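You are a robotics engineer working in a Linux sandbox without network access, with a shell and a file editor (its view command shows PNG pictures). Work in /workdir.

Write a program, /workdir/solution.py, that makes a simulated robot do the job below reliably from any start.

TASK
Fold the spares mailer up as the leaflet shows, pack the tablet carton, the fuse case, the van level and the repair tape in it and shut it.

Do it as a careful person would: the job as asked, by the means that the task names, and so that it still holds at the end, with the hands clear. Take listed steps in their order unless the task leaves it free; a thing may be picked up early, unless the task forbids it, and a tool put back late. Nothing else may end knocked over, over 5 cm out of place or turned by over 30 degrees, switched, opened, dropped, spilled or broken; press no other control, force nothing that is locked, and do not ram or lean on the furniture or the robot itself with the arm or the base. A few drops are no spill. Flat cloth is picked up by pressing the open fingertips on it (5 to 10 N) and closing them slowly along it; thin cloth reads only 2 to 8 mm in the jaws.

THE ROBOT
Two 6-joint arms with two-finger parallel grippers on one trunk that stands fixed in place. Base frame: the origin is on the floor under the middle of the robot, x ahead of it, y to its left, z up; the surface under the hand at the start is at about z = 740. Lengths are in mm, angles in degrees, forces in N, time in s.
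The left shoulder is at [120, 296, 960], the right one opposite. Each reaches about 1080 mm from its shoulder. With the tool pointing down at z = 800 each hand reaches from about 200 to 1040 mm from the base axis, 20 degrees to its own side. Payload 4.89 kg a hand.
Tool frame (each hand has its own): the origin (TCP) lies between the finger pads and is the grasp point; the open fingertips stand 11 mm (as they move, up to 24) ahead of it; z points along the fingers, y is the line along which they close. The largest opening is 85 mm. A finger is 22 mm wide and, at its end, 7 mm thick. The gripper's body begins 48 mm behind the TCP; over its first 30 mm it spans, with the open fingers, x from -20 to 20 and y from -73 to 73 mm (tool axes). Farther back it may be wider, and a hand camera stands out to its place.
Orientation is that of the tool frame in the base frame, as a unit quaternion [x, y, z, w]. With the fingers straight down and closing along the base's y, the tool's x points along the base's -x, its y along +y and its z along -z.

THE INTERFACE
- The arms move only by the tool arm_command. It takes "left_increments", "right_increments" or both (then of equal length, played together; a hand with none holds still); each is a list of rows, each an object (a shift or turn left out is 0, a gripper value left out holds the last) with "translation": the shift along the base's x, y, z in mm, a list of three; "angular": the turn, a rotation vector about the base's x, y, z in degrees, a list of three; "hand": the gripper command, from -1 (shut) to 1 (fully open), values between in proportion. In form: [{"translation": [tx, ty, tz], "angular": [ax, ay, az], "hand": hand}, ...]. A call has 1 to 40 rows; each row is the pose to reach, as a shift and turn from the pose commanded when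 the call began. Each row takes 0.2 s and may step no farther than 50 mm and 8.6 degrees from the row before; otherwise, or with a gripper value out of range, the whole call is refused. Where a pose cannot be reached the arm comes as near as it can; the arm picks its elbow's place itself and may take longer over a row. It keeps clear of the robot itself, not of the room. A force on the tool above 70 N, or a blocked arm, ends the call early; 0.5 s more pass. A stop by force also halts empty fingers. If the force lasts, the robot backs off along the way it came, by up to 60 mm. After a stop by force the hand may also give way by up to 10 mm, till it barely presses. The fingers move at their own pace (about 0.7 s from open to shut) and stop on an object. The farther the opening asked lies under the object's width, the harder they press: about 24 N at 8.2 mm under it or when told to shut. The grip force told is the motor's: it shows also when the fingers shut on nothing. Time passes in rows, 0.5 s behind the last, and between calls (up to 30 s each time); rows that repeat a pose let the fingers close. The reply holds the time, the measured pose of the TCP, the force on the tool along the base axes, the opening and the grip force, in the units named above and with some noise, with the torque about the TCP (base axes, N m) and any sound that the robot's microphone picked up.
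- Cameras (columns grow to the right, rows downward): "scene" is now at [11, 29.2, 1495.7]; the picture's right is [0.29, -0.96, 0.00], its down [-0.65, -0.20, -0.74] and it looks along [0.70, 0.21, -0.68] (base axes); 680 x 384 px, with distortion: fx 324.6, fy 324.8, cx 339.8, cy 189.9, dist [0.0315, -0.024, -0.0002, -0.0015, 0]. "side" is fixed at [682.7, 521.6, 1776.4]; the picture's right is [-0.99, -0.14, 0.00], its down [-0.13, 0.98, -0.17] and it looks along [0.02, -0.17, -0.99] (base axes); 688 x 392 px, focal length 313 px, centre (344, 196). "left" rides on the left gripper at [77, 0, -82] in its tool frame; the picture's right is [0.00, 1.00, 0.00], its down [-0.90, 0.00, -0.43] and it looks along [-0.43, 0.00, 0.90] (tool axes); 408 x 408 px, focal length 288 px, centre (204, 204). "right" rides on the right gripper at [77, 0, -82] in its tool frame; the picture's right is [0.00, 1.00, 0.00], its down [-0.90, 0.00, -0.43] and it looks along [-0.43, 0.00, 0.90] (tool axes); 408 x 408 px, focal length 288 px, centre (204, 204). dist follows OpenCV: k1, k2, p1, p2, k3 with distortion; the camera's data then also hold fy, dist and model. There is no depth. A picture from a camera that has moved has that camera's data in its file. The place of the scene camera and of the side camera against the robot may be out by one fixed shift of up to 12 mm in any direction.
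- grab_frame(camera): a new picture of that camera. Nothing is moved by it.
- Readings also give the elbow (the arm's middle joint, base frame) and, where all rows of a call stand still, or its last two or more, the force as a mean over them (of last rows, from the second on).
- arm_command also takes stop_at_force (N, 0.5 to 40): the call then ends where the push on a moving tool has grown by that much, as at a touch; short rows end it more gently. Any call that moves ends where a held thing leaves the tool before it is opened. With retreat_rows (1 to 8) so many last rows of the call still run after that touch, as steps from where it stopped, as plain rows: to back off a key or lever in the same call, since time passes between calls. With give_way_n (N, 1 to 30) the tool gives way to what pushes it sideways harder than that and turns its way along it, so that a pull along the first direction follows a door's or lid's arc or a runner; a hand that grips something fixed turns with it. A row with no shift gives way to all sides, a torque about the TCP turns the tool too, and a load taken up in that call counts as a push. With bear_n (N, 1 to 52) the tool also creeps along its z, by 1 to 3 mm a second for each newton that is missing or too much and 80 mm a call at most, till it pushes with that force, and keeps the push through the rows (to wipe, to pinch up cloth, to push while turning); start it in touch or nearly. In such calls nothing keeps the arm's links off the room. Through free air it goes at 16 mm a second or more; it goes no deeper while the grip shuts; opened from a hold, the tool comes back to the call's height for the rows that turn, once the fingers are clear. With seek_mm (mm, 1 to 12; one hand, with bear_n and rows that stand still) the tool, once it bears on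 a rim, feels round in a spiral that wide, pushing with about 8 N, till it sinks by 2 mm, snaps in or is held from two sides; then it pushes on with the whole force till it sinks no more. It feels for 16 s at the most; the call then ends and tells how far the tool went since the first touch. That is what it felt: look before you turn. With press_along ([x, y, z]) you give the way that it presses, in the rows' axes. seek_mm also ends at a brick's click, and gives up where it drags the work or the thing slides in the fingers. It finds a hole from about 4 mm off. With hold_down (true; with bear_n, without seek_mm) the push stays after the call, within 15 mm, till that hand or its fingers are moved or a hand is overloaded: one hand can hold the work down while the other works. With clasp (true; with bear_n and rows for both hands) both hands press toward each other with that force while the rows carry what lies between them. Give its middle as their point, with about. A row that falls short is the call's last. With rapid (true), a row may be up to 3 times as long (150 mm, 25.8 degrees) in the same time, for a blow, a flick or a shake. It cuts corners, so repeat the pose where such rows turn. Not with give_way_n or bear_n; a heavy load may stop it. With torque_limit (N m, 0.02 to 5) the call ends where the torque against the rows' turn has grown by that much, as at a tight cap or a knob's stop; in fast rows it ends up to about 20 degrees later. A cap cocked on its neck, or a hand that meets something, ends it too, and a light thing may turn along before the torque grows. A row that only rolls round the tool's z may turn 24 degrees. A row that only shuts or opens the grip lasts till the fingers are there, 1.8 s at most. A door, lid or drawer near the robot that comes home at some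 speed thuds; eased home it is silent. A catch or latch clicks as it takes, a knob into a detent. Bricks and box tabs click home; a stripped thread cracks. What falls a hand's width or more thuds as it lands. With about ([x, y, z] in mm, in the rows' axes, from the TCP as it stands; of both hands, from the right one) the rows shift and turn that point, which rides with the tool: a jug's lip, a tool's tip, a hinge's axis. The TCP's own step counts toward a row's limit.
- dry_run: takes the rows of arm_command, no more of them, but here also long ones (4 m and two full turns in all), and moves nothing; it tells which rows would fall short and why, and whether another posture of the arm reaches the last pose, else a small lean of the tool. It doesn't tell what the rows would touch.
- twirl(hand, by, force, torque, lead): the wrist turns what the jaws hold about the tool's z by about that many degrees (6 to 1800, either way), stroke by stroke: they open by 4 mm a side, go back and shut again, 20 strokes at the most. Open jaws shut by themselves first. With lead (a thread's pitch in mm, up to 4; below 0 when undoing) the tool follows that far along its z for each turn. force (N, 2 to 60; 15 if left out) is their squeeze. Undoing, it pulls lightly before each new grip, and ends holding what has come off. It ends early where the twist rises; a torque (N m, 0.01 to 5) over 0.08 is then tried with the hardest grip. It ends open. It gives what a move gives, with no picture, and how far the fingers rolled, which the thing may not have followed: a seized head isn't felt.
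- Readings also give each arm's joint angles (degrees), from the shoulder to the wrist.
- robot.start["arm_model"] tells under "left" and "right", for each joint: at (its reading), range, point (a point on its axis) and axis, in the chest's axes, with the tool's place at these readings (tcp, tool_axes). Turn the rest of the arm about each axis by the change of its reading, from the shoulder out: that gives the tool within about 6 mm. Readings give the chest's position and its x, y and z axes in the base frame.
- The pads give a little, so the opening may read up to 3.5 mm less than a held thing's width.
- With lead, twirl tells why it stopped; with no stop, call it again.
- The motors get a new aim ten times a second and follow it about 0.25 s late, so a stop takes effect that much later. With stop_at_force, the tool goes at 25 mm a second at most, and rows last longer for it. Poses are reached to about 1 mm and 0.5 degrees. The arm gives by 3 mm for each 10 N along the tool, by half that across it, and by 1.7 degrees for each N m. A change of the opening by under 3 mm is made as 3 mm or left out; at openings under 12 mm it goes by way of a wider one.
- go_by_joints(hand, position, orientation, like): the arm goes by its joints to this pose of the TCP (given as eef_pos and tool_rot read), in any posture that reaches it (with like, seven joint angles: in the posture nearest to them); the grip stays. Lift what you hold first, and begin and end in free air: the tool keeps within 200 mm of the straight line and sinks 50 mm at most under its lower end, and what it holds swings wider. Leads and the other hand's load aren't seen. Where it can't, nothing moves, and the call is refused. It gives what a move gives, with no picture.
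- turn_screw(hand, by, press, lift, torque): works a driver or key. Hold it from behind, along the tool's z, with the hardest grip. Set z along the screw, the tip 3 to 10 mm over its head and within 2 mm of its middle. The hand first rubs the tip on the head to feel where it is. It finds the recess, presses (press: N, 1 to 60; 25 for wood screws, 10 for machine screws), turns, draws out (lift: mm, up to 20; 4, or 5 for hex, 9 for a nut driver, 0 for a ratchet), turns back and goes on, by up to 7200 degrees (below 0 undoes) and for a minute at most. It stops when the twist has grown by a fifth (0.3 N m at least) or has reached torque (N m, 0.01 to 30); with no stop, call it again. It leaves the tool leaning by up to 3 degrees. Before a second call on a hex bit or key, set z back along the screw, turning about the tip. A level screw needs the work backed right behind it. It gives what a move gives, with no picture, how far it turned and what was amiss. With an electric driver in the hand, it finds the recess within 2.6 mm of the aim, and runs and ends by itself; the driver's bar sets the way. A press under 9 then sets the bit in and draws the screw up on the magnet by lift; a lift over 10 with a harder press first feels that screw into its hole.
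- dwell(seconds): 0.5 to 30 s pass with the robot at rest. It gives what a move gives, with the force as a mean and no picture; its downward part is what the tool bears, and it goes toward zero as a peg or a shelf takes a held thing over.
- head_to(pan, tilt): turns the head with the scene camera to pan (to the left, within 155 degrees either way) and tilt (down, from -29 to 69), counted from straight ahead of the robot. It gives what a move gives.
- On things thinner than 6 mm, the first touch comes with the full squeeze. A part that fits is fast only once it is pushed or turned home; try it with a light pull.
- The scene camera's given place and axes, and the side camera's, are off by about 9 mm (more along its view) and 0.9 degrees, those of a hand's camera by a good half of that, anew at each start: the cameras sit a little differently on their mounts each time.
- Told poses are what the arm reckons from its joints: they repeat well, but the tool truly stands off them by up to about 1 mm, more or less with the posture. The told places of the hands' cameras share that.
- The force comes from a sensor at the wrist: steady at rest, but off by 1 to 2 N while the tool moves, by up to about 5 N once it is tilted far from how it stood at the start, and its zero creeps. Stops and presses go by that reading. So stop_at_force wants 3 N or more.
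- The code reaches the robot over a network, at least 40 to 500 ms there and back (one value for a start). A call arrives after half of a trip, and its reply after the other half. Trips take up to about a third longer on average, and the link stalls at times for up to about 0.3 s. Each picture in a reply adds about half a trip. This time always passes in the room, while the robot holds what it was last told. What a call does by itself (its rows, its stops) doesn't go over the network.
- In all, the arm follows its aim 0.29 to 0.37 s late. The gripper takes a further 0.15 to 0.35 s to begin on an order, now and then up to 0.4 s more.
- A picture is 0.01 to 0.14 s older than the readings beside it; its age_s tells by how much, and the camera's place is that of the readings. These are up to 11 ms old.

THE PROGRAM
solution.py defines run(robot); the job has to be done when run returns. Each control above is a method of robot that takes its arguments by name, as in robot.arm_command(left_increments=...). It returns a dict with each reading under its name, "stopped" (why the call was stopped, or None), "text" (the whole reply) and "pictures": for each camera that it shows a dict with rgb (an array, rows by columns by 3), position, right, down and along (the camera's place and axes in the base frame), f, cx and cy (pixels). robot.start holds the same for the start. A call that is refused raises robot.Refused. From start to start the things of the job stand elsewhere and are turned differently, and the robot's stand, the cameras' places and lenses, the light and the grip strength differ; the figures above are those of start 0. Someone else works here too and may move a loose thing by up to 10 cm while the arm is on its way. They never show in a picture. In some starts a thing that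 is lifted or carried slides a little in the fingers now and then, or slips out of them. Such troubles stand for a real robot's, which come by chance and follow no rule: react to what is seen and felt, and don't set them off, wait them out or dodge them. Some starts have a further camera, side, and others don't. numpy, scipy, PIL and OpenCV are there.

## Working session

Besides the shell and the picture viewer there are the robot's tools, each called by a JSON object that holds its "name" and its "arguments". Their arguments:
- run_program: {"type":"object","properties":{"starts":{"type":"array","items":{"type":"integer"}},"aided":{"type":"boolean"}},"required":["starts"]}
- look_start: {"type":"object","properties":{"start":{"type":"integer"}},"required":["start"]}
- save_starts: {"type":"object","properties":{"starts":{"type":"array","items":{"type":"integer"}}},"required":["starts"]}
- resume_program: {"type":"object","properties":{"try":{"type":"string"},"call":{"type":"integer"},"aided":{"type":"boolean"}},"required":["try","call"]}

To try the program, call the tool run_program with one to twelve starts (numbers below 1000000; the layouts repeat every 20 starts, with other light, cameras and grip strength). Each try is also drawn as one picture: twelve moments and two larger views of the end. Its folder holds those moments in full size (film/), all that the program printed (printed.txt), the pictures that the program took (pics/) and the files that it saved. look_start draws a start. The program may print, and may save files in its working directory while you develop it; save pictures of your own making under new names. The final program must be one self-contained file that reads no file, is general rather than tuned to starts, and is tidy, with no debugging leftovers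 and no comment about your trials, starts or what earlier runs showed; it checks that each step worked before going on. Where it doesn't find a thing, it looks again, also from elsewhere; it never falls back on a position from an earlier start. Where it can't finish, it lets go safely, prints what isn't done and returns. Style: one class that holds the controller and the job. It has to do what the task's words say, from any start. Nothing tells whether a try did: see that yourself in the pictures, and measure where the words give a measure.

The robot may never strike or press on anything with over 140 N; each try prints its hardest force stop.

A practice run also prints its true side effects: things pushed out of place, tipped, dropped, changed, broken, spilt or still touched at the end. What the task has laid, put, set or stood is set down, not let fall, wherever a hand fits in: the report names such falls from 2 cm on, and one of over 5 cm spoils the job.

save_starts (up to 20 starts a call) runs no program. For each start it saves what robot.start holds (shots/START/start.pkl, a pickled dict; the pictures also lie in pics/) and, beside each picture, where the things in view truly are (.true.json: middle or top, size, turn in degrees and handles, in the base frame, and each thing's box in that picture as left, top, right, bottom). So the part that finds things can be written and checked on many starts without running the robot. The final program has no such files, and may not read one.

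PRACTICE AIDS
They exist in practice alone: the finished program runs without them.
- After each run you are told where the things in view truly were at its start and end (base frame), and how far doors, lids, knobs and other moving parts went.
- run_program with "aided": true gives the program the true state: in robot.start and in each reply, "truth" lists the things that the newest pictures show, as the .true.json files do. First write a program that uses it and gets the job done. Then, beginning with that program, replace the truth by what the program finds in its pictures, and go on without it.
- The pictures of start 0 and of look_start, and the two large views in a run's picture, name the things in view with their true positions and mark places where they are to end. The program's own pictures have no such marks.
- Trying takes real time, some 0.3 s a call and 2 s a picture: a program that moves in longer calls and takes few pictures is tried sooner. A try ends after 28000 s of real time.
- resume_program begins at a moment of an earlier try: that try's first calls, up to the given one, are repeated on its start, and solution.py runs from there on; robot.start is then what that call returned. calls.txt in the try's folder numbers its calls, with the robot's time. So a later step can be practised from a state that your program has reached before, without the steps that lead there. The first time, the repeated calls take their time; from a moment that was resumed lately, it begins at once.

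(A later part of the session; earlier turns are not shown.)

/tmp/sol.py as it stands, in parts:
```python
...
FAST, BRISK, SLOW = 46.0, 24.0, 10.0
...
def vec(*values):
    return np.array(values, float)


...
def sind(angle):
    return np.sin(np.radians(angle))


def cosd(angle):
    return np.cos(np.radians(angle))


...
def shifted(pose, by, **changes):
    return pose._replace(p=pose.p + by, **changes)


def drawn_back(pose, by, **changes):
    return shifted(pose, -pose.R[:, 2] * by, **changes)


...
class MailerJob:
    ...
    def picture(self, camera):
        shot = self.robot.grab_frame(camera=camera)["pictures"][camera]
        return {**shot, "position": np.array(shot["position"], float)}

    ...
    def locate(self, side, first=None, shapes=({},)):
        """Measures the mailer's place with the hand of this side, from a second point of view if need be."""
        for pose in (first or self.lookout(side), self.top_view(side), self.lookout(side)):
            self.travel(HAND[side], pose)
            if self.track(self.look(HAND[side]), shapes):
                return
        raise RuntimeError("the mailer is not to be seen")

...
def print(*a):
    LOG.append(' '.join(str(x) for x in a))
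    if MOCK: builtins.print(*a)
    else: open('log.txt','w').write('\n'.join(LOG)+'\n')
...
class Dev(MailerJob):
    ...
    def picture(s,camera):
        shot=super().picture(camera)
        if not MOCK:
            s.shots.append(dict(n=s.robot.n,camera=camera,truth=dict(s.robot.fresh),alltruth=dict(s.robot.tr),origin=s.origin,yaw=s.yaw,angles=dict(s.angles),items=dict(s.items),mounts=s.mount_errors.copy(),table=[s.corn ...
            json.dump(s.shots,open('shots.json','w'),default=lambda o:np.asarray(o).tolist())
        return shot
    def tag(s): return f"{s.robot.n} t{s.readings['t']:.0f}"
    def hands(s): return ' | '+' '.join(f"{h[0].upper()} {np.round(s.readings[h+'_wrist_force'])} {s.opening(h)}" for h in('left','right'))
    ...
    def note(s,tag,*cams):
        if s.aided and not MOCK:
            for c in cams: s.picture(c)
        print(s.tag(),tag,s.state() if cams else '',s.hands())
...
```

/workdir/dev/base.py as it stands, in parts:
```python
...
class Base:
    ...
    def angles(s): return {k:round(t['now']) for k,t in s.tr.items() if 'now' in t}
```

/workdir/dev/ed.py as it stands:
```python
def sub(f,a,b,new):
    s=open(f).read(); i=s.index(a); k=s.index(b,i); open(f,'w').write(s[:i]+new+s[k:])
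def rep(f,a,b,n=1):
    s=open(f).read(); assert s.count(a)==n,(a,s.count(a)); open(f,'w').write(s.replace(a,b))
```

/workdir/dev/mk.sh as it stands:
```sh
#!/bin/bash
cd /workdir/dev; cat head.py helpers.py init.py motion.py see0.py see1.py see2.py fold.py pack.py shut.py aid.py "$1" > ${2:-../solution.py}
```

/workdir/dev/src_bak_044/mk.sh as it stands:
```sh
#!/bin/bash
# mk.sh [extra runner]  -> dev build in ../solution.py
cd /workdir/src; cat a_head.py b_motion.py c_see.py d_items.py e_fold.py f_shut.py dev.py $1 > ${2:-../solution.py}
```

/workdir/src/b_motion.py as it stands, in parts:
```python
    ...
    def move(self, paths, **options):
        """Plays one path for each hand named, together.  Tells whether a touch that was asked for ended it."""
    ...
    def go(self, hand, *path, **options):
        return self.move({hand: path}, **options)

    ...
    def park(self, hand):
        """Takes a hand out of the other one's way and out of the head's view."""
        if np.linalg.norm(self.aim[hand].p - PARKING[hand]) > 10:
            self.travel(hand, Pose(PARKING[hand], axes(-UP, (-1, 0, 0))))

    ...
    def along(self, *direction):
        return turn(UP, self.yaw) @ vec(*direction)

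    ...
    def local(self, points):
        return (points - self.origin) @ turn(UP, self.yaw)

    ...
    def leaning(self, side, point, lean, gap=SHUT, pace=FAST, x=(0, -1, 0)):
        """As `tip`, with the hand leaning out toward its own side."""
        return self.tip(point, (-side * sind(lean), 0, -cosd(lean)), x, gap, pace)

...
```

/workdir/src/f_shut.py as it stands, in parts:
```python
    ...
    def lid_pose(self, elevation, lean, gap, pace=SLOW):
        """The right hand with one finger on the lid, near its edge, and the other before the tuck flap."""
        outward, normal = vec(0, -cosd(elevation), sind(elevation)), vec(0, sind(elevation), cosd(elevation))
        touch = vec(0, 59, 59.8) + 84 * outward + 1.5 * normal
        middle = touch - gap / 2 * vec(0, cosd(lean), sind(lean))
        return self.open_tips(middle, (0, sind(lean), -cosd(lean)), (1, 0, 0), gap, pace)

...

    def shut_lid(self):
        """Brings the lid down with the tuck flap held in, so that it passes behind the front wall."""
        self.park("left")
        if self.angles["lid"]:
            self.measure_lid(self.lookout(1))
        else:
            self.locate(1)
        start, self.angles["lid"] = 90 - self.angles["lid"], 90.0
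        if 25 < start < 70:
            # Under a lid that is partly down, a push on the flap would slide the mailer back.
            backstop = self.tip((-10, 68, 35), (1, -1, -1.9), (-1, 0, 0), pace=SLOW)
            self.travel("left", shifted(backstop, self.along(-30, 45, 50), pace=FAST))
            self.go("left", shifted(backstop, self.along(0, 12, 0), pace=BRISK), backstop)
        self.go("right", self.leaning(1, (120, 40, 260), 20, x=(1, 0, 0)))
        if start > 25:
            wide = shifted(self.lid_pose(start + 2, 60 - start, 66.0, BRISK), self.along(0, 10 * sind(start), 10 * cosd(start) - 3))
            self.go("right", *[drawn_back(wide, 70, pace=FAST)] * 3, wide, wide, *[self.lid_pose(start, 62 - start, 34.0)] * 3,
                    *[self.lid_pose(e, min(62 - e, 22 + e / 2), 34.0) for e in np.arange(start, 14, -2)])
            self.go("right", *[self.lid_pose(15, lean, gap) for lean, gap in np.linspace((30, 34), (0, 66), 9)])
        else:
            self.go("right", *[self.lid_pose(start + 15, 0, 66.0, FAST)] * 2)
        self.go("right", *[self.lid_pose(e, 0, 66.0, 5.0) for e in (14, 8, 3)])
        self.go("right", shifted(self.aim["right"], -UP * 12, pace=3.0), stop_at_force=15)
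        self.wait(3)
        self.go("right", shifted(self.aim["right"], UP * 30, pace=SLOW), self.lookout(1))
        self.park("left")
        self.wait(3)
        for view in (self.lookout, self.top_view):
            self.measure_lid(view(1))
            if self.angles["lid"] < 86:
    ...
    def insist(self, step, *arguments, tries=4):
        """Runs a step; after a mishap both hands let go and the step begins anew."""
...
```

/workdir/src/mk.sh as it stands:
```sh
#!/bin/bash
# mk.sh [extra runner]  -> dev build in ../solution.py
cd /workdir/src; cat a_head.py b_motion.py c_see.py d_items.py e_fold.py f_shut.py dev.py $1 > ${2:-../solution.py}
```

```bash
cd /workdir; cat runs/053*/log.txt | cut -c1-400; echo; cat runs/054*/log.txt | cut -c1-400; diff src/f_shut.py dev/src_bak_044/f_shut.py; cat src/dev.py; cat dev/mkres.py
```

```text
3 t722 track r True 0.35 moved 1 off [-2.5  1. ] -0.4 tilt 0 
8 t732 wide {'lid': 2.2, 'tuck': 80.7, 'back': 90.2, 'front': 90.2, 'left wing': 90.7, 'right wing': 88.9} 0 [-2.5  1.   1. ]  | L [-4. -6. -2.] 85.2 R [-2.  1.  3.] 66.8 1.3
11 t734 shut {'lid': 0.1, 'tuck': 105.3, 'back': 90.0, 'front': 90.2, 'left wing': 90.7, 'right wing': 88.8} 0 [-2.5  4.   1. ]  | L [-4. -6. -2.] 85.2 R [-2.  0.  4.] 34.8 3.2
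   STOP 12 stopped in row 5 (right hand): the held thing left the tool; the commanded pose is now the measured one _run_code/_run_module_as_main
15 t737 82 {'lid': 7.0, 'tuck': 107.3, 'back': 90.5, 'front': 90.2, 'left wing': 90.7, 'right wing': 88.8} 0 [-2.5  4.   1. ]  | L [-4. -6. -2.] 85.2 R [-2.  1.  5.] 34.5 1.3
18 t739 72 {'lid': 15.8, 'tuck': 108.7, 'back': 91.3, 'front': 90.2, 'left wing': 90.7, 'right wing': 88.8} 0 [-2.5  4.   1. ]  | L [-4. -6. -2.] 85.2 R [-0.  2.  4.] 34.5 1.3
21 t741 62 {'lid': 25.7, 'tuck': 109.1, 'back': 91.3, 'front': 90.2, 'left wing': 90.7, 'right wing': 88.8} 0 [-2.5  4.   1. ]  | L [-4. -6. -3.] 85.2 R [0. 2. 3.] 34.8 1.7
24 t743 52 {'lid': 35.3, 'tuck': 109.0, 'back': 91.3, 'front': 90.2, 'left wing': 90.7, 'right wing': 88.8} 0 [-2.5  4.   1. ]  | L [-4. -6. -2.] 85.2 R [0. 1. 2.] 34.8 2.0
27 t745 42 {'lid': 45.6, 'tuck': 108.1, 'back': 91.3, 'front': 90.2, 'left wing': 90.7, 'right wing': 88.8} 0 [-2.5  4.   1. ]  | L [-4. -6. -2.] 85.2 R [0. 1. 2.] 34.8 2.4
30 t747 32 {'lid': 56.1, 'tuck': 106.4, 'back': 91.3, 'front': 90.2, 'left wing': 90.7, 'right wing': 88.8} 0 [-1.6  5.   1. ]  | L [-4. -6. -2.] 85.2 R [ 1. -0.  1.] 34.8 2.7
33 t748 22 {'lid': 61.6, 'tuck': 102.9, 'back': 91.3, 'front': 88.7, 'left wing': 90.7, 'right wing': 88.8} 0 [-1.6  6.   2. ]  | L [-4. -6. -2.] 85.2 R [ 6. -4. 11.] 36.0 6.3
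36 t751 16 {'lid': 62.3, 'tuck': 98.4, 'back': 91.3, 'front': 85.0, 'left wing': 90.7, 'right wing': 88.8} 0 [-1.6  6.   1. ]  | L [-4. -6. -2.] 85.2 R [ 9. -5. 25.] 37.6 15.3

3 t768 track r True 0.32 moved 2 off [0.9 0.3] 0.5 tilt 0 rw=93 tuck=58
8 t779 wide {'lid': 3.1, 'tuck': 80.4, 'back': 90.1, 'front': 90.1, 'left wing': 91.1, 'right wing': 92.6} 0 [0.9 0.3 1. ]  | L [1. 1. 1.] 85.0 R [-0.  2.  3.] 66.8 1.6
11 t781 shut {'lid': -0.2, 'tuck': 105.8, 'back': 90.0, 'front': 90.1, 'left wing': 91.1, 'right wing': 92.6} 0 [0.9 3.3 1. ]  | L [1. 1. 1.] 85.0 R [-1.  1.  3.] 36.0 4.1
14 t783 82 {'lid': 6.8, 'tuck': 108.4, 'back': 90.6, 'front': 90.1, 'left wing': 91.1, 'right wing': 92.6} 0 [0.9 3.3 1. ]  | L [1. 1. 1.] 85.0 R [-0.  2.  4.] 35.3 3.0
17 t785 72 {'lid': 15.6, 'tuck': 108.8, 'back': 91.3, 'front': 90.1, 'left wing': 91.1, 'right wing': 92.6} 0 [0.9 3.3 1. ]  | L [1. 1. 1.] 85.0 R [ 1. -1.  4.] 34.6 2.5
20 t787 62 {'lid': 25.6, 'tuck': 108.6, 'back': 91.3, 'front': 90.1, 'left wing': 91.1, 'right wing': 92.6} 0 [-0.1  2.3  1. ]  | L [1. 1. 1.] 85.0 R [-0.  1.  5.] 35.3 2.3
23 t789 52 {'lid': 35.6, 'tuck': 108.6, 'back': 91.3, 'front': 90.1, 'left wing': 91.1, 'right wing': 92.6} 0 [0.9 2.3 1. ]  | L [1. 1. 1.] 85.0 R [-1.  1.  4.] 35.3 2.5
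26 t792 42 {'lid': 45.8, 'tuck': 108.2, 'back': 91.3, 'front': 90.1, 'left wing': 91.1, 'right wing': 92.6} 0 [-0.1  3.3  1. ]  | L [1. 1. 1.] 85.0 R [-1. -1.  4.] 35.3 2.9
29 t794 32 {'lid': 56.0, 'tuck': 106.5, 'back': 91.3, 'front': 90.1, 'left wing': 91.1, 'right wing': 92.6} 0 [0.9 4.3 1. ]  | L [1. 1. 1.] 85.0 R [-0. -0.  4.] 35.7 3.4
32 t796 22 {'lid': 61.7, 'tuck': 102.7, 'back': 91.3, 'front': 88.3, 'left wing': 91.1, 'right wing': 92.5} 0 [0.9 5.3 1. ]  | L [1. 1. 1.] 85.0 R [ 3. -1. 13.] 36.8 5.7
35 t798 16 {'lid': 62.6, 'tuck': 97.2, 'back': 91.3, 'front': 83.7, 'left wing': 91.1, 'right wing': 92.5} 0 [0.9 4.3 1. ]  | L [1. 1. 1.] 85.0 R [ 5. -3. 24.] 39.2 10.8


# ---------------------------------------------------------------- development wrapper
import builtins, json, inspect, time
np.set_printoptions(suppress=True,precision=1)
LOG=[]; MOCK=False; DBG=None
def print(*a):
    LOG.append(' '.join(str(x) for x in a))
    if MOCK: builtins.print(*a)
    else: open('log.txt','w').write('\n'.join(LOG)+'\n')
NAMES={'front wall':'front','back wall':'back','tuck flap':'tuck','left lid wing':'left wing','right lid wing':'right wing'}
class Spy:
    def __init__(s,robot):
        s._r=robot; s.start=robot.start; s.Refused=robot.Refused; s.tr={}; s.n=0; s.fresh={}; s.take(robot.start)
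    def take(s,o):
        if o.get('truth'): s.fresh={}
        for t in o.get('truth',[]) or []:
            n=t['name'].replace('spares mailer ',''); n=NAMES.get(n,n)
            if 'centre' in t and n in list(ITEMS)+['spares mailer'] and n in s.tr and not MOCK:
                d=vec(*t['centre'])-s.tr[n]['centre']
                if n in ITEMS and np.linalg.norm(d)>15 and t['centre'][2]<752 and s.tr[n]['centre'][2]<752: print('   MOVED',s.n,n,d)
            s.tr[n]=t; s.fresh[n]=t
    def __getattr__(s,name):
        f=getattr(s._r,name)
        def call(**kw):
            o=f(**kw); s.take(o); s.n+=1
            if o.get('stopped') and not MOCK and 'as much as' not in o['stopped']: print('   STOP',s.n,o['stopped'][:110],where())
            for l in o.get('text','').split('\n'):
                if any(w in l for w in ('short','sound','click','thud','heard')): print('   TEXT',s.n,l[:200],where())
            return o
        return call
def where(): return '/'.join([f.function for f in inspect.stack() if f.function not in('where','call','move','go','insist','<module>','<genexpr>','<listcomp>','f','run','jaws')][:2])
def short(n): return ''.join(w[0] for w in n.split()) if ' ' in n else n
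class Dev(MailerJob):
    def __init__(s,robot):
        super().__init__(Spy(robot)); s.shots=[]; s.aided=bool(robot.start.get('truth'))
    def picture(s,camera):
        shot=super().picture(camera)
        if not MOCK:
            s.shots.append(dict(n=s.robot.n,camera=camera,truth=dict(s.robot.fresh),alltruth=dict(s.robot.tr),origin=s.origin,yaw=s.yaw,angles=dict(s.angles),items=dict(s.items),mounts=s.mount_errors.copy(),table=[s.corner,s.edge,s.inward,s.depth,s.workplace],readings={k:v for k,v in s.readings.items() if k not in('pictures','truth','arm_model','text')},caller=[f.function for f in inspect.stack()[1:7]]))
            json.dump(s.shots,open('shots.json','w'),default=lambda o:np.asarray(o).tolist())
        return shot
    def tag(s): return f"{s.robot.n} t{s.readings['t']:.0f}"
    def hands(s): return ' | '+' '.join(f"{h[0].upper()} {np.round(s.readings[h+'_wrist_force'])} {s.opening(h)}" for h in('left','right'))
    def state(s):
        m=s.robot.tr.get('spares mailer')
        if not m or s.origin is None: return ''
        return 'off %s %.1f tilt %s '%(s.local(vec(*m['centre']))[:2],wrap(m['yaw']-s.yaw),m['tilt'])+' '.join(f"{short(k)}={t['now']:.0f}" for k,t in s.robot.fresh.items() if 'now' in t and abs(t['now'])>2 and abs(t['now']-s.angles[k])>2.5)
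    def note(s,tag,*cams):
        if s.aided and not MOCK:
            for c in cams: s.picture(c)
        print(s.tag(),tag,s.state() if cams else '',s.hands())
    def best_fit(s,*a):
        r=super().best_fit(*a); s.fits.append('%.2f'%r[0]); return r
    def track(s,shot,*a):
        s.fits=[]; o=s.origin; r=super().track(shot,*a)
        print(s.tag(),'track',s.shots[-1]['camera'][0],r,'/'.join(s.fits),'moved %.0f'%np.linalg.norm(s.origin-o),s.state()); return r
    def crease_angle(s,name,*a):
        r=super().crease_angle(name,*a); print('      crease',name,r,'true',s.robot.fresh.get(name,{}).get('now')); return r
    def sight(s,name,shot):
        r=super().sight(name,shot); t=s.robot.tr.get(name)
        print(s.tag(),'sight',short(name),r,*([(s.items[name][0]-t['centre'])[:2],round(wrap(s.items[name][1]-t['yaw'],180))] if t else [s.items[name][0][:2]])); return r
    def hold_of(s,name,hand,e):
        r=super().hold_of(name,hand,e); t=s.robot.tr.get(name)
        print(s.tag(),'hold',short(name),'seen',(r-e)[:2],*(['true',vec(*t['centre'])-UP*ITEMS[name][2]/2-s.aim[hand].p-e] if t else []),s.hands(),s.readings[hand+'_grasp_force']); return r
    def lies_in_mailer(s,name):
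        r=super().lies_in_mailer(name); t=s.robot.tr.get(name)
        if r: print(s.tag(),'in',short(name),r,*([s.local(vec(*t['centre']))] if t else []))
        return r
    def refine_edge(s,shot):
        c=s.corner; super().refine_edge(shot); print('table',c,bearing(s.edge),s.depth,'edge shift %.0f'%((s.corner-c)@s.inward),'now %.0f'%(s.corner@s.inward),'work',s.workplace,'mounts',s.mount_errors)
def after(name,*cams):
    def f(s,*a,**k):
        try: return getattr(MailerJob,name)(s,*a,**k)
        finally: s.note(name+str([x if isinstance(x,(str,int)) else round(float(x)) for x in a if np.isscalar(x)]),*cams)
    setattr(Dev,name,f)
for n in('twist','slide','pick','set_down','pinch','draw_nearer'): after(n)
for n in('fetch_blank','latch_side_wall','wait'): after(n,'scene')
def run(robot):
    import pickle
    class J(Dev):
        def survey(j):
            super().survey(); pickle.dump(dict(corner=j.corner,edge=j.edge,inward=j.inward,depth=j.depth,fixtures=j.fixtures.data,workplace=j.workplace),open('survey.pkl','wb'))
    j=J(robot); j.run(); j.note('end','scene')

"""mkres.py RUN N codefile : dev build that restores the state of RUN at call N and then runs the code (j = job)"""
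import sys,json,pickle,os,numpy as np
run,n,code=sys.argv[1],int(sys.argv[2]),open(sys.argv[3]).read()
S=json.load(open(f'/workdir/runs/{run}/shots.json')); s=[x for x in S if x['n']>=n][0]
d=pickle.load(open(f'/workdir/runs/{run}/survey.pkl','rb'))
F=d['fixtures'][:-1][::4].round().tolist()+[d['fixtures'][-1].tolist()]
t=f'''
def run(robot):
    j=Dev(robot); A=np.array
    j.corner,j.edge,j.inward,j.depth,j.workplace=[A(x) for x in {s['table']}]
    j.fixtures=cKDTree(A({F})); j.origin=A({s['origin']}); j.yaw={s['yaw']}; j.angles={s['angles']}
    j.items={{k:(A(v[0]),v[1]) for k,v in {s['items']}.items()}}; j.mount_errors={{k:A(v) for k,v in {s['mounts']}.items()}}
    for h in SIDE:
        if j.opening(h)<11: j.aim[h]=j.aim[h]._replace(gap=SHUT)
'''+''.join('    '+l+'\n' for l in code.split('\n'))
open('/tmp/res.py','w').write(t); os.system('/workdir/src/mk.sh /tmp/res.py'); print(s['n'],s['caller'],s['angles'],list(s['items']))
```

```bash
cd /workdir/dev; cat > /tmp/c1.py <<'EOF'
self=j
start=90
def look(tag):
    j.picture('scene')
    t=j.robot.tr
    print(j.tag(),tag,{k:round(t[k]['now'],1) for k in('lid','tuck','back','front','left wing','right wing') if k in t},t['spares mailer']['tilt'],j.local(vec(*t['spares mailer']['centre'])),j.hands(),j.readings['right_grasp_force'])
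j.park('left')
j.locate(1)
j.angles["lid"]=90.0
self.go("right", self.leaning(1, (120, 40, 260), 20, x=(1, 0, 0)))
wide = shifted(self.lid_pose(start + 2, 60 - start, 66.0, BRISK), self.along(0, 10 * sind(start), 10 * cosd(start) - 3))
self.go("right", *[drawn_back(wide, 70, pace=FAST)] * 3, wide, wide); look('wide')
self.go('right', *[self.lid_pose(start-3, 65 - start, g) for g in (*np.linspace(66,24,13),24,24,24)]); look('shut')
E=np.arange(start-4, 14, -2)
for k in range(0,len(E),3):
    self.go('right',*[self.lid_pose(e, min(62 - e, 22 + e / 2), 32.0) for e in E[k:k+3]]); look(E[k:k+3][-1])
self.go("right", *[self.lid_pose(15, lean, gap) for lean, gap in np.linspace((30, 32), (0, 66), 9)]); look('open')
self.go("right", *[self.lid_pose(e, 0, 66.0, 5.0) for e in (14, 8, 3)]); look('down')
EOF
python3 mkres.py $(cd ../runs; ls -d 052*200*) 365 /tmp/c1.py; ls -d ../runs/052*; head -5 ../runs/053*/calls.txt
```

```text
365 ['look', 'locate', 'shut_lid', 'insist', 'shut', 'run'] {'base': 0.0, 'front': 90.0, 'back': 90.0, 'lid': 0.0, 'tuck': 58.0, 'right front ear': 90.0, 'right back ear': 90.0, 'right outer wall': 90.0, 'right wall top': 81.0, 'right inner wall': 99.0, 'right wing': 90.0, 'left front ear': 90.0, 'left back ear': 90.0, 'left outer wall': 90.0, 'left wall top': 81.0, 'left inner wall': 99.0, 'left wing': 90.0} []
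../runs/052_start200
../runs/052_start201
../runs/052_start202
../runs/052_start203
../runs/052_start204
../runs/052_start205
../runs/052_start206
../runs/052_start207
../runs/052_start208
../runs/052_start209
../runs/052_start210
../runs/052_start211
1 3.1 s arm_command
2 5.4 s arm_command
3 6.6 s head_to
4 6.6 s grab_frame
5 8.0 s head_to
```

{"name": "resume_program", "arguments": {"try": "052_start200", "call": 365, "aided": true}}

```text
start 200: the program ran to its end; ended at 754 s after 36 calls; force stops 0; side effects: spares lid is still touched; picture: runs/055_start200/film.png
truly, at the start (base frame, mm): spares mailer middle [752.0, 404.0, 741.0], turned -103.0 degrees; tablet carton middle [1110.0, 373.0, 749.0], turned -134.0 degrees; spares mailer inside top [755.0, 403.0, 743.0], turned -103.0 degrees; fuse case middle [925.0, 605.0, 749.0], turned 14.0 degrees; van level middle [775.0, 108.0, 748.0], turned 84.0 degrees; repair tape middle [590.0, 99.0, 749.0], turned 19.0 degrees; spares mailer front wall middle [669.0, 423.0, 741.0], turned to 0.0 degrees (shut 90.0, open 0.0); spares mailer right front ear middle [642.0, 307.0, 741.0], turned to -0.0 degrees (shut 90.0, open 0.0); spares mailer left front ear middle [697.0, 540.0, 741.0], turned to -0.0 degrees (shut 90.0, open 0.0); spares mailer right outer wall middle [722.0, 280.0, 741.0], turned to -0.0 degrees (shut 90.0, open 0.0); spares mailer left outer wall middle [781.0, 528.0, 741.0], turned to -0.0 degrees (shut 90.0, open 0.0); spares mailer right wall top middle [715.0, 248.0, 741.0], turned to 0.0 degrees (shut 90.0, open 0.0); spares mailer right inner wall middle [707.0, 217.0, 741.0], turned to 0.0 degrees (shut 90.0, open 0.0); spares mailer left wall top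 middle [788.0, 559.0, 741.0], turned to 0.0 degrees (shut 90.0, open 0.0); spares mailer left inner wall middle [796.0, 590.0, 741.0], turned to 0.0 degrees (shut 90.0, open 0.0); spares mailer back wall middle [835.0, 384.0, 741.0], turned to -0.0 degrees (shut 90.0, open 0.0)
truly, at the end (base frame, mm): spares mailer middle [490.0, 60.0, 741.0], turned -91.0 degrees; tablet carton middle [496.0, 92.0, 752.0], turned 180.0 degrees; spares mailer inside top [494.0, 60.0, 743.0], turned -91.0 degrees; fuse case middle [497.0, 28.0, 752.0], turned -1.0 degrees; van level middle [501.0, 91.0, 770.0], turned -1.0 degrees; repair tape middle [498.0, 27.0, 770.0], turned -26.0 degrees; spares mailer tuck flap middle [437.0, 61.0, 782.0], turned to 94.6 degrees (shut 90.0, open 0.0); spares mailer front wall middle [434.0, 61.0, 770.0], turned to 89.5 degrees (shut 90.0, open 0.0); spares mailer lid middle [491.0, 60.0, 803.0], turned to 84.6 degrees (shut 90.0, open 0.0); spares mailer right lid wing middle [487.0, -27.0, 782.0], turned to 88.8 degrees (shut 90.0, open 0.0); spares mailer right front ear middle [457.0, -35.0, 769.0], turned to 89.5 degrees (shut 90.0, open 0.0); spares mailer left lid wing middle [490.0, 147.0, 782.0], turned to 90.7 degrees (shut 90.0, open 0.0); spares mailer right wall top middle [489.0, -35.0, 800.0], turned to 82.7 degrees (shut 90.0, open 0.0); spares mailer left wall top middle [492.0, 155.0, 800.0], turned to 83.3 degrees (shut 90.0, open 0.0); spares mailer right inner wall middle [489.0, -31.0, 772.0], turned to 96.6 degrees (shut 90.0, open 0.0); spares mailer left inner wall middle [492.0, 151.0, 772.0], turned to 96.0 degrees (shut 90.0, open 0.0)
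truly, parts that move: spares mailer front wall turns from 90 (shut) to 0 (open) degrees: 0 at the start, 0 to 90.2 on the way, 89.5 at the end; spares mailer right front ear turns from 90 (shut) to 0 (open) degrees: -0 at the start, -0 to 89.5 on the way, 89.5 at the end; spares mailer left front ear turns from 90 (shut) to 0 (open) degrees: -0 at the start, -0 to -0 on the way, -0 at the end; spares mailer right outer wall turns from 90 (shut) to 0 (open) degrees: -0 at the start, -0 to 89.6 on the way, 89.6 at the end; spares mailer left outer wall turns from 90 (shut) to 0 (open) degrees: -0 at the start, -0 to -0 on the way, -0 at the end; spares mailer right wall top turns from 90 (shut) to 0 (open) degrees: 0 at the start, 0 to 82.7 on the way, 82.7 at the end; spares mailer right inner wall turns from 90 (shut) to 0 (open) degrees: 0 at the start, 0 to 96.6 on the way, 96.6 at the end; spares mailer left wall top turns from 90 (shut) to 0 (open) degrees: 0 at the start, 0 to 83.3 on the way, 83.3 at the end
```

```bash
cd /workdir; cat $(ls -d runs/* | tail -1)/log.txt | cut -c1-260
```

```text
3 t722 track r True 0.34 moved 0 off [-2.4  1. ] -0.3 tilt 0 
6 t728 wide {'lid': 2.7, 'tuck': 79.6, 'back': 90.2, 'front': 90.2, 'left wing': 90.7, 'right wing': 88.9} 0 [-2.4  1.   1. ]  | L [-0. -0. -0.] 85.2 R [-2.  2.  3.] 66.8 0.9
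8 t732 shut {'lid': 0.8, 'tuck': 124.3, 'back': 90.2, 'front': 90.2, 'left wing': 90.7, 'right wing': 88.8} 0 [-2.4  1.   1. ]  | L [-0. -1. -0.] 85.2 R [-3.  0.  4.] 24.4 4.3
10 t734 82 {'lid': 8.0, 'tuck': 112.7, 'back': 90.6, 'front': 90.2, 'left wing': 90.7, 'right wing': 88.8} 0 [-2.4  1.   1. ]  | L [ 0. -1. -0.] 85.2 R [-1.  2.  4.] 32.0 1.8
12 t735 76 {'lid': 11.6, 'tuck': 113.6, 'back': 91.3, 'front': 90.2, 'left wing': 90.7, 'right wing': 88.8} 0 [-2.4  1.   1. ]  | L [ 0. -0. -0.] 85.2 R [-0.  2.  4.] 32.0 1.2
14 t737 70 {'lid': 15.5, 'tuck': 113.6, 'back': 91.3, 'front': 90.2, 'left wing': 90.7, 'right wing': 88.8} 0 [-2.4  1.   1. ]  | L [ 0. -1. -0.] 85.2 R [0. 1. 4.] 32.4 0.9
16 t738 64 {'lid': 21.3, 'tuck': 114.2, 'back': 91.3, 'front': 90.2, 'left wing': 90.7, 'right wing': 88.8} 0 [-1.4  1.   1. ]  | L [ 0. -1. -0.] 85.2 R [0. 2. 3.] 32.4 1.5
18 t739 58 {'lid': 27.5, 'tuck': 114.1, 'back': 91.3, 'front': 90.2, 'left wing': 90.7, 'right wing': 88.8} 0 [-1.4  1.   1. ]  | L [ 0. -1. -0.] 85.2 R [0. 1. 3.] 32.8 1.6
20 t741 52 {'lid': 33.5, 'tuck': 115.2, 'back': 91.3, 'front': 90.2, 'left wing': 90.7, 'right wing': 88.8} 0 [-1.4  1.   1. ]  | L [ 0. -1. -0.] 85.2 R [0. 1. 4.] 32.4 1.3
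22 t742 46 {'lid': 39.7, 'tuck': 114.9, 'back': 91.3, 'front': 90.2, 'left wing': 90.7, 'right wing': 88.8} 0 [-2.4  1.   1. ]  | L [ 0. -1. -0.] 85.2 R [0. 0. 2.] 32.8 2.3
24 t744 40 {'lid': 46.0, 'tuck': 114.4, 'back': 91.3, 'front': 90.2, 'left wing': 90.7, 'right wing': 88.8} 0 [-1.4  1.   1. ]  | L [ 0. -0.  0.] 85.2 R [-1.  0.  3.] 32.8 2.9
26 t745 34 {'lid': 52.3, 'tuck': 113.7, 'back': 91.3, 'front': 90.1, 'left wing': 90.7, 'right wing': 88.8} 0 [-1.4  2.   1. ]  | L [ 0. -1. -0.] 85.2 R [1. 1. 1.] 32.8 3.1
28 t746 28 {'lid': 58.7, 'tuck': 112.9, 'back': 91.3, 'front': 90.1, 'left wing': 90.7, 'right wing': 88.8} 0 [-1.4  3.   1. ]  | L [ 0. -0. -0.] 85.2 R [ 3.  0. -0.] 32.8 4.0
30 t748 22 {'lid': 64.5, 'tuck': 107.5, 'back': 91.3, 'front': 90.1, 'left wing': 90.7, 'right wing': 88.8} 0 [-1.4  3.   1. ]  | L [ 1. -1.  0.] 85.2 R [ 1. -0.  1.] 33.1 3.6
32 t749 16 {'lid': 71.0, 'tuck': 102.6, 'back': 91.2, 'front': 89.6, 'left wing': 90.7, 'right wing': 88.8} 0 [-1.4  4.   1. ]  | L [ 1. -1.  0.] 85.2 R [ 1. -0.  2.] 32.0 1.0
34 t752 open {'lid': 73.2, 'tuck': 101.8, 'back': 91.2, 'front': 89.6, 'left wing': 90.7, 'right wing': 88.8} 0 [-1.4  3.   1. ]  | L [ 1. -0. -0.] 85.2 R [-0.  1.  0.] 66.0 0.1
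36 t754 down {'lid': 84.6, 'tuck': 94.6, 'back': 91.2, 'front': 89.5, 'left wing': 90.7, 'right wing': 88.8} 0 [-1.4  3.   1. ]  | L [ 0. -0. -0.] 85.2 R [-1.  1.  3.] 66.0 0.3
```

```bash
cd /workdir/src; PYTHONPATH=../dev python3 - <<'EOF'
from ed import *
sub('f_shut.py','        if start > 25:\n            wide','        else:\n            self.go("right", *[self.lid_pose(start + 15','''        if start > 25:
            self.tuck_flap_in(start)
''')
rep('f_shut.py','''    def shut_lid(self):
        """Brings the lid down with the tuck flap held in, so that it passes behind the front wall."""
''','''    def tuck_flap_in(self, start):
        """Brings the lid down from this elevation with the tuck flap held in, so that it passes behind the front wall."""
        def holding(elevation, gap=32.0):
            return self.lid_pose(elevation, min(62 - elevation, 22 + elevation / 2), gap)

        wide = shifted(self.lid_pose(start + 2, 60 - start, 66.0, BRISK), self.along(0, 10 * sind(start), 10 * cosd(start) - 3))
        # Bent well past what it needs, the flap afterwards resists too little to push the mailer back.
        self.go("right", *[drawn_back(wide, 70, pace=FAST)] * 3, wide, wide,
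                *[holding(start - 3, gap) for gap in (*np.linspace(66, 21, 13), 21, 21, 21)])
        self.go("right", *map(holding, np.arange(start - 4, 33, -2)), holding(min(32, start - 4)))
        if self.go("right", *map(holding, np.arange(min(32, start - 4), 15, -2)), stop_at_force=9):
            raise RuntimeError("the tuck flap has met the front wall")
        self.go("right", *[self.lid_pose(15, lean, gap) for lean, gap in np.linspace((30, 32), (0, 66), 9)])

    def shut_lid(self):
        """Tucks the flap in, presses the lid home and looks whether it stays."""
''',1)
EOF
sed -n 84,130p f_shut.py
cat > /tmp/c2.py <<'EOF'
import types
def mv(paths,**o):
    r=Dev.move(j,paths,**o)
    if inspect.stack()[2].function in('tuck_flap_in','shut_lid') and 'right' in paths:
        j.picture('scene'); t=j.robot.tr
        print(j.tag(),inspect.stack()[2].lineno,r,{k:round(t[k]['now'],1) for k in('lid','tuck','back','front','left wing','right wing') if k in t},t['spares mailer']['tilt'],j.local(vec(*t['spares mailer']['centre'])),j.hands(),j.readings['right_grasp_force'])
    return r
j.move=mv
j.insist(j.shut_lid)
j.note('end','scene')
EOF
cd ../dev; python3 mkres.py 052_start207 373 /tmp/c2.py | cut -c1-100
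```

```text
        wide = shifted(self.lid_pose(start + 2, 60 - start, 66.0, BRISK), self.along(0, 10 * sind(start), 10 * cosd(start) - 3))
        # Bent well past what it needs, the flap afterwards resists too little to push the mailer back.
        self.go("right", *[drawn_back(wide, 70, pace=FAST)] * 3, wide, wide,
                *[holding(start - 3, gap) for gap in (*np.linspace(66, 21, 13), 21, 21, 21)])
        self.go("right", *map(holding, np.arange(start - 4, 33, -2)), holding(min(32, start - 4)))
        if self.go("right", *map(holding, np.arange(min(32, start - 4), 15, -2)), stop_at_force=9):
            raise RuntimeError("the tuck flap has met the front wall")
        self.go("right", *[self.lid_pose(15, lean, gap) for lean, gap in np.linspace((30, 32), (0, 66), 9)])

    def shut_lid(self):
        """Tucks the flap in, presses the lid home and looks whether it stays."""
        self.park("left")
        if self.angles["lid"]:
            self.measure_lid(self.lookout(1))
        else:
            self.locate(1)
        start, self.angles["lid"] = 90 - self.angles["lid"], 90.0
        if 25 < start < 70:
            # Under a lid that is partly down, a push on the flap would slide the mailer back.
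            backstop = self.tip((-10, 68, 35), (1, -1, -1.9), (-1, 0, 0), pace=SLOW)
            self.travel("left", shifted(backstop, self.along(-30, 45, 50), pace=FAST))
            self.go("left", shifted(backstop, self.along(0, 12, 0), pace=BRISK), backstop)
        self.go("right", self.leaning(1, (120, 40, 260), 20, x=(1, 0, 0)))
        if start > 25:
            self.tuck_flap_in(start)
        else:
            self.go("right", *[self.lid_pose(start + 15, 0, 66.0, FAST)] * 2)
        self.go("right", *[self.lid_pose(e, 0, 66.0, 5.0) for e in (14, 8, 3)])
        self.go("right", shifted(self.aim["right"], -UP * 12, pace=3.0), stop_at_force=15)
        self.wait(3)
        self.go("right", shifted(self.aim["right"], UP * 30, pace=SLOW), self.lookout(1))
        self.park("left")
        self.wait(3)
        for view in (self.lookout, self.top_view):
            self.measure_lid(view(1))
            if self.angles["lid"] < 86:
                raise RuntimeError("the lid will not stay shut")

    def shut(self):
        self.insist(self.fold_tuck_flap)
        for side in (-1, 1):
            self.insist(self.fold_wing, side, tries=2)
        self.insist(self.shut_lid)

    # ------------------------------------------------------------------ the job

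373 ['look', 'locate', 'shut_lid', 'insist', 'shut', 'run'] {'base': 0.0, 'front': 90.0, 'back': 90.
```

{"name": "resume_program", "arguments": {"try": "052_start207", "call": 373, "aided": true}}

```text
start 207: the program ran to its end; ended at 818 s after 31 calls; force stops 0; side effects: none; picture: runs/056_start207/film.png
truly, at the start (base frame, mm): spares mailer middle [748.0, 359.0, 741.0], turned -116.0 degrees; tablet carton middle [1058.0, 505.0, 749.0], turned 104.0 degrees; spares mailer inside top [752.0, 358.0, 743.0], turned -116.0 degrees; fuse case middle [946.0, 470.0, 749.0], turned 47.0 degrees; van level middle [572.0, 169.0, 748.0], turned 68.0 degrees; repair tape middle [718.0, 73.0, 749.0], turned 24.0 degrees; spares mailer right inner wall middle [664.0, 187.0, 741.0], turned to 0.0 degrees (shut 90.0, open 0.0); spares mailer right wall top middle [678.0, 216.0, 741.0], turned to 0.0 degrees (shut 90.0, open 0.0); spares mailer front wall middle [671.0, 397.0, 741.0], turned to 0.0 degrees (shut 90.0, open 0.0); spares mailer right front ear middle [620.0, 288.0, 741.0], turned to -0.0 degrees (shut 90.0, open 0.0); spares mailer right outer wall middle [692.0, 245.0, 741.0], turned to -0.0 degrees (shut 90.0, open 0.0); spares mailer right back ear middle [771.0, 215.0, 741.0], turned to 0.0 degrees (shut 90.0, open 0.0); spares mailer left front ear middle [725.0, 504.0, 741.0], turned to -0.0 degrees (shut 90.0, open 0.0)
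truly, at the end (base frame, mm): spares mailer middle [498.0, 52.0, 741.0], turned -91.0 degrees; tablet carton middle [502.0, 84.0, 752.0], turned 180.0 degrees; fuse case middle [505.0, 20.0, 752.0], turned -1.0 degrees; van level middle [507.0, 85.0, 770.0], turned -1.0 degrees; repair tape middle [505.0, 21.0, 770.0], turned -15.0 degrees; spares mailer right wall top middle [497.0, -43.0, 800.0], turned to 81.1 degrees (shut 90.0, open 0.0); spares mailer lid middle [498.0, 52.0, 797.0], turned to 91.2 degrees (shut 90.0, open 0.0); spares mailer right lid wing middle [497.0, -34.0, 776.0], turned to 92.5 degrees (shut 90.0, open 0.0); spares mailer right inner wall middle [497.0, -39.0, 772.0], turned to 98.1 degrees (shut 90.0, open 0.0); spares mailer right outer wall middle [497.0, -47.0, 771.0], turned to 89.6 degrees (shut 90.0, open 0.0); spares mailer back wall middle [553.0, 51.0, 771.0], turned to 91.2 degrees (shut 90.0, open 0.0); spares mailer front wall middle [441.0, 53.0, 770.0], turned to 89.2 degrees (shut 90.0, open 0.0); spares mailer tuck flap middle [444.0, 52.0, 769.0], turned to 88.3 degrees (shut 90.0, open 0.0); spares mailer left wall top middle [498.0, 147.0, 800.0], turned to 83.3 degrees (shut 90.0, open 0.0); spares mailer left lid wing middle [499.0, 139.0, 776.0], turned to 91.1 degrees (shut 90.0, open 0.0); spares mailer left inner wall middle [498.0, 143.0, 772.0], turned to 96.0 degrees (shut 90.0, open 0.0)
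truly, parts that move: spares mailer right inner wall turns from 90 (shut) to 0 (open) degrees: 0 at the start, 0 to 98.1 on the way, 98.1 at the end; spares mailer right wall top turns from 90 (shut) to 0 (open) degrees: 0 at the start, 0 to 81.1 on the way, 81.1 at the end; spares mailer front wall turns from 90 (shut) to 0 (open) degrees: 0 at the start, 0 to 90.1 on the way, 89.2 at the end; spares mailer right front ear turns from 90 (shut) to 0 (open) degrees: -0 at the start, -0 to -0 on the way, -0 at the end; spares mailer right outer wall turns from 90 (shut) to 0 (open) degrees: -0 at the start, -0 to 89.6 on the way, 89.6 at the end; spares mailer right back ear turns from 90 (shut) to 0 (open) degrees: 0 at the start, 0 to 0 on the way, 0 at the end; spares mailer left front ear turns from 90 (shut) to 0 (open) degrees: -0 at the start, -0 to -0 on the way, -0 at the end; spares mailer right lid wing turns from 90 (shut) to 0 (open) degrees: 92.6 at the start, 92.5 to 92.6 on the way, 92.5 at the end
```

```bash
cd /workdir; cat $(ls -d runs/* | tail -1)/log.txt | cut -c1-260; cd dev;  python3 mkres.py 052_start203 389 /tmp/c2.py | cut -c1-100
```

```text
3 t769 track r True 0.32 moved 1 off [1.  0.2] 0.7 tilt 0 rw=93 tuck=58
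5 t772 1506 False {'lid': -0.5, 'tuck': 58.3, 'back': 90.1, 'front': 90.1, 'left wing': 91.1, 'right wing': 92.6} 0 [1.  0.2 1. ]  | L [1. 0. 0.] 85.0 R [-1.  1.  1.] 0.0 16.9
7 t779 1486 False {'lid': 0.1, 'tuck': 127.1, 'back': 90.4, 'front': 90.1, 'left wing': 91.1, 'right wing': 92.6} 0 [1.  0.2 1. ]  | L [0. 0. 0.] 85.0 R [-0.  1.  6.] 23.1 5.0
9 t785 1488 False {'lid': 54.7, 'tuck': 113.3, 'back': 91.3, 'front': 90.1, 'left wing': 91.1, 'right wing': 92.6} 0 [2.  1.2 1. ]  | L [0. 0. 1.] 85.0 R [-1. -1.  4.] 33.2 3.2
   STOP 10 stopped in row 9 (right hand): the held thing left the tool; the commanded pose is now the measured one mv/tuck_flap_in
12 t790 1489 False {'lid': 71.3, 'tuck': 102.6, 'back': 91.3, 'front': 89.7, 'left wing': 91.1, 'right wing': 92.5} 0 [0.9 3.2 1. ]  | L [0. 0. 0.] 85.0 R [-0. -1.  3.] 31.8 0.7
14 t793 1491 False {'lid': 73.3, 'tuck': 101.8, 'back': 91.3, 'front': 89.6, 'left wing': 91.1, 'right wing': 92.5} 0 [0.9 3.2 1. ]  | L [0. 0. 1.] 85.0 R [1. 0. 1.] 66.1 0.5
16 t795 1511 False {'lid': 85.2, 'tuck': 94.1, 'back': 91.3, 'front': 89.4, 'left wing': 91.1, 'right wing': 92.5} 0 [0.9 3.2 1. ]  | L [0. 0. 0.] 85.0 R [0. 1. 4.] 66.1 1.3
18 t796 1512 False {'lid': 91.2, 'tuck': 88.3, 'back': 91.3, 'front': 89.2, 'left wing': 91.1, 'right wing': 92.5} 0 [0.9 3.2 1. ]  | L [0. 0. 1.] 85.0 R [1. 0. 9.] 67.2 2.6
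20 t800 wait[3] off [0.9 3.2] -0.3 tilt 0 tuck=88 liw=96  | L [0. 0. 1.] 85.0 R [1. 0. 9.] 67.2
22 t804 1514 False {'lid': 91.2, 'tuck': 88.3, 'back': 91.2, 'front': 89.2, 'left wing': 91.1, 'right wing': 92.5} 0 [0.9 3.2 1. ]  | L [0. 0. 1.] 85.0 R [-1.  0.  0.] 85.0 0.0
24 t808 wait[3] off [0.9 3.2] -0.3 tilt 0 tuck=88  | L [0. 0. 0.] 85.0 R [-1.  0.  0.] 85.0
27 t810 track r True 0.22/0.25/0.25/0.26/0.35 moved 2 off [1.  1.2] -0.6 tilt 0 liw=96
      crease lid 92.0 true 91.2
30 t816 track r True 0.23/0.22/0.29/0.32/0.34 moved 4 off [ 1.3 -3. ] -0.2 tilt 0 liw=96
      crease lid 94.0 true 91.2
31 t816 end off [ 1.3 -3. ] -0.2 tilt 0 lid=91 liw=96  | L [ 1. -0.  0.] 85.0 R [-0.  0.  0.] 85.0
389 ['look', 'locate', 'shut_lid', 'insist', 'shut', 'run'] {'base': 0.0, 'front': 90.0, 'back': 90.
```

{"name": "resume_program", "arguments": {"try": "052_start203", "call": 389, "aided": true}}

```text
start 203: the program ran to its end; ended at 930 s after 31 calls; force stops 0; side effects: none; picture: runs/057_start203/film.png
truly, at the start (base frame, mm): spares mailer middle [722.0, 257.0, 741.0], turned -96.0 degrees; tablet carton middle [1092.0, 431.0, 749.0], turned -130.0 degrees; spares mailer inside top [726.0, 257.0, 743.0], turned -96.0 degrees; fuse case middle [918.0, 428.0, 749.0], turned -116.0 degrees; van level middle [601.0, 60.0, 748.0], turned -62.0 degrees; repair tape middle [793.0, 46.0, 749.0], turned 62.0 degrees; spares mailer right inner wall middle [701.0, 67.0, 741.0], turned to 0.0 degrees (shut 90.0, open 0.0); spares mailer right front ear middle [625.0, 147.0, 741.0], turned to -0.0 degrees (shut 90.0, open 0.0); spares mailer left front ear middle [651.0, 386.0, 741.0], turned to -0.0 degrees (shut 90.0, open 0.0); spares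 mailer right wall top middle [705.0, 99.0, 741.0], turned to 0.0 degrees (shut 90.0, open 0.0); spares mailer right outer wall middle [708.0, 131.0, 741.0], turned to -0.0 degrees (shut 90.0, open 0.0); spares mailer left inner wall middle [742.0, 448.0, 741.0], turned to 0.0 degrees (shut 90.0, open 0.0); spares mailer left wall top middle [739.0, 416.0, 741.0], turned to 0.0 degrees (shut 90.0, open 0.0); spares mailer left outer wall middle [735.0, 384.0, 741.0], turned to -0.0 degrees (shut 90.0, open 0.0); spares mailer front wall middle [637.0, 266.0, 741.0], turned to 0.0 degrees (shut 90.0, open 0.0); spares mailer right back ear middle [793.0, 129.0, 741.0], turned to 0.0 degrees (shut 90.0, open 0.0)
truly, at the end (base frame, mm): spares mailer middle [481.0, 61.0, 741.0], turned -90.0 degrees; tablet carton middle [488.0, 94.0, 752.0], turned -179.0 degrees; spares mailer inside top [485.0, 61.0, 743.0], turned -90.0 degrees; fuse case middle [489.0, 29.0, 752.0], turned 180.0 degrees; van level middle [491.0, 93.0, 770.0], turned 0.0 degrees; repair tape middle [489.0, 29.0, 770.0], turned 29.0 degrees; spares mailer right wall top middle [482.0, -34.0, 800.0], turned to 80.8 degrees (shut 90.0, open 0.0); spares mailer lid middle [482.0, 61.0, 797.0], turned to 91.2 degrees (shut 90.0, open 0.0); spares mailer right lid wing middle [482.0, -26.0, 776.0], turned to 89.0 degrees (shut 90.0, open 0.0); spares mailer right inner wall middle [482.0, -30.0, 772.0], turned to 98.4 degrees (shut 90.0, open 0.0); spares mailer right outer wall middle [482.0, -37.0, 771.0], turned to 89.6 degrees (shut 90.0, open 0.0); spares mailer right back ear middle [513.0, -34.0, 769.0], turned to 89.5 degrees (shut 90.0, open 0.0); spares mailer right front ear middle [450.0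, -34.0, 770.0], turned to 89.5 degrees (shut 90.0, open 0.0); spares mailer back wall middle [537.0, 61.0, 771.0], turned to 91.2 degrees (shut 90.0, open 0.0); spares mailer front wall middle [425.0, 61.0, 770.0], turned to 89.2 degrees (shut 90.0, open 0.0); spares mailer tuck flap middle [428.0, 61.0, 769.0], turned to 88.3 degrees (shut 90.0, open 0.0)
truly, parts that move: spares mailer right inner wall turns from 90 (shut) to 0 (open) degrees: 0 at the start, 0 to 109.7 on the way, 98.4 at the end; spares mailer right front ear turns from 90 (shut) to 0 (open) degrees: -0 at the start, -6.7 to 160.5 on the way, 89.5 at the end; spares mailer left front ear turns from 90 (shut) to 0 (open) degrees: -0 at the start, -6.7 to 164.5 on the way, 89.5 at the end; spares mailer right wall top turns from 90 (shut) to 0 (open) degrees: 0 at the start, 0 to 90.3 on the way, 80.8 at the end; spares mailer right outer wall turns from 90 (shut) to 0 (open) degrees: -0 at the start, -0 to 90.3 on the way, 89.6 at the end; spares mailer left inner wall turns from 90 (shut) to 0 (open) degrees: 0 at the start, 0 to 109.6 on the way, 96.1 at the end; spares mailer left wall top turns from 90 (shut) to 0 (open) degrees: 0 at the start, 0 to 98.1 on the way, 83.1 at the end; spares mailer left outer wall turns from 90 (shut) to 0 (open) degrees: -0 at the start, -0 to 90 on the way, 89.6 at the end
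```

```bash
cd /workdir; cat $(ls -d runs/* | tail -1)/log.txt | cut -c1-260; cd dev;  python3 mkres.py 052_start209 376 /tmp/c2.py | cut -c1-100
```

```text
3 t874 track r True 0.33 moved 0 off [-0.3  0.1] -0.1 tilt 0 
5 t878 1506 False {'lid': -0.3, 'tuck': 58.4, 'back': 90.0, 'front': 89.8, 'left wing': 91.0, 'right wing': 88.6} 0 [-0.3  0.1  1. ]  | L [ 0. -0. -0.] 85.3 R [-1.  0. -0.] 0.0 20.8
   STOP 6 stopped in row 28 (right hand): the held thing left the tool; the commanded pose is now the measured one mv/tuck_flap_in
8 t886 1486 False {'lid': -1.2, 'tuck': 134.0, 'back': 89.9, 'front': 89.8, 'left wing': 91.0, 'right wing': 88.6} 1 [-0.4 -4.9  2. ]  | L [-0. -0. -1.] 85.3 R [-1. -1.  5.] 22.0 2.2
10 t893 1488 False {'lid': 51.9, 'tuck': 124.7, 'back': 91.3, 'front': 89.9, 'left wing': 90.9, 'right wing': 88.6} 0 [-0.4 -4.9  1. ]  | L [ 0. -0. -1.] 85.3 R [-3. -1.  5.] 33.2 2.6
12 t896 1489 False {'lid': 69.9, 'tuck': 115.0, 'back': 91.3, 'front': 89.9, 'left wing': 90.9, 'right wing': 88.6} 0 [-0.3 -2.9  1. ]  | L [ 0. -0. -1.] 85.3 R [-2.  0.  3.] 33.6 3.6
14 t900 1491 False {'lid': 71.5, 'tuck': 102.6, 'back': 91.3, 'front': 89.8, 'left wing': 90.9, 'right wing': 88.6} 0 [-0.4 -4.9  1. ]  | L [ 1. -0. -1.] 85.3 R [0. 0. 3.] 66.8 1.5
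16 t902 1511 False {'lid': 85.3, 'tuck': 94.0, 'back': 91.3, 'front': 89.4, 'left wing': 90.9, 'right wing': 88.8} 0 [-0.4 -5.9  1. ]  | L [ 0. -0. -1.] 85.3 R [-0. -1.  3.] 66.8 0.3
18 t904 1512 False {'lid': 91.2, 'tuck': 88.3, 'back': 91.3, 'front': 89.2, 'left wing': 90.9, 'right wing': 89.0} 0 [-0.4 -5.9  1. ]  | L [ 0. -0. -0.] 85.3 R [ 2. -2.  9.] 68.0 3.7
20 t908 wait[3] off [-0.4 -5.9] -0.1 tilt 0 tuck=88  | L [-0. -0. -0.] 85.3 R [ 1. -2.  9.] 68.0
22 t913 1514 False {'lid': 91.2, 'tuck': 88.3, 'back': 91.2, 'front': 89.2, 'left wing': 90.9, 'right wing': 89.0} 0 [-0.4 -5.9  1. ]  | L [-0. -1. -1.] 85.3 R [-1. -0.  0.] 85.3 0.1
24 t917 wait[3] off [-0.4 -5.9] -0.1 tilt 0 tuck=88  | L [-0. -1. -1.] 85.3 R [-0.  0.  0.] 85.3
27 t920 track r True 0.22/0.25/0.26/0.27/0.35 moved 6 off [0.  0.2] -0.2 tilt 0 
      crease lid 92.0 true 91.2
30 t926 track r True 0.22/0.20/0.25/0.26/0.35 moved 1 off [-0.3 -0.6] -0.8 tilt 0 
      crease lid 92.0 true 91.2
31 t926 end off [-0.3 -0.6] -0.8 tilt 0   | L [ 0. -0. -1.] 85.3 R [-1. -0.  0.] 85.3
376 ['look', 'locate', 'shut_lid', 'insist', 'shut', 'run'] {'base': 0.0, 'front': 90.0, 'back': 90.
```

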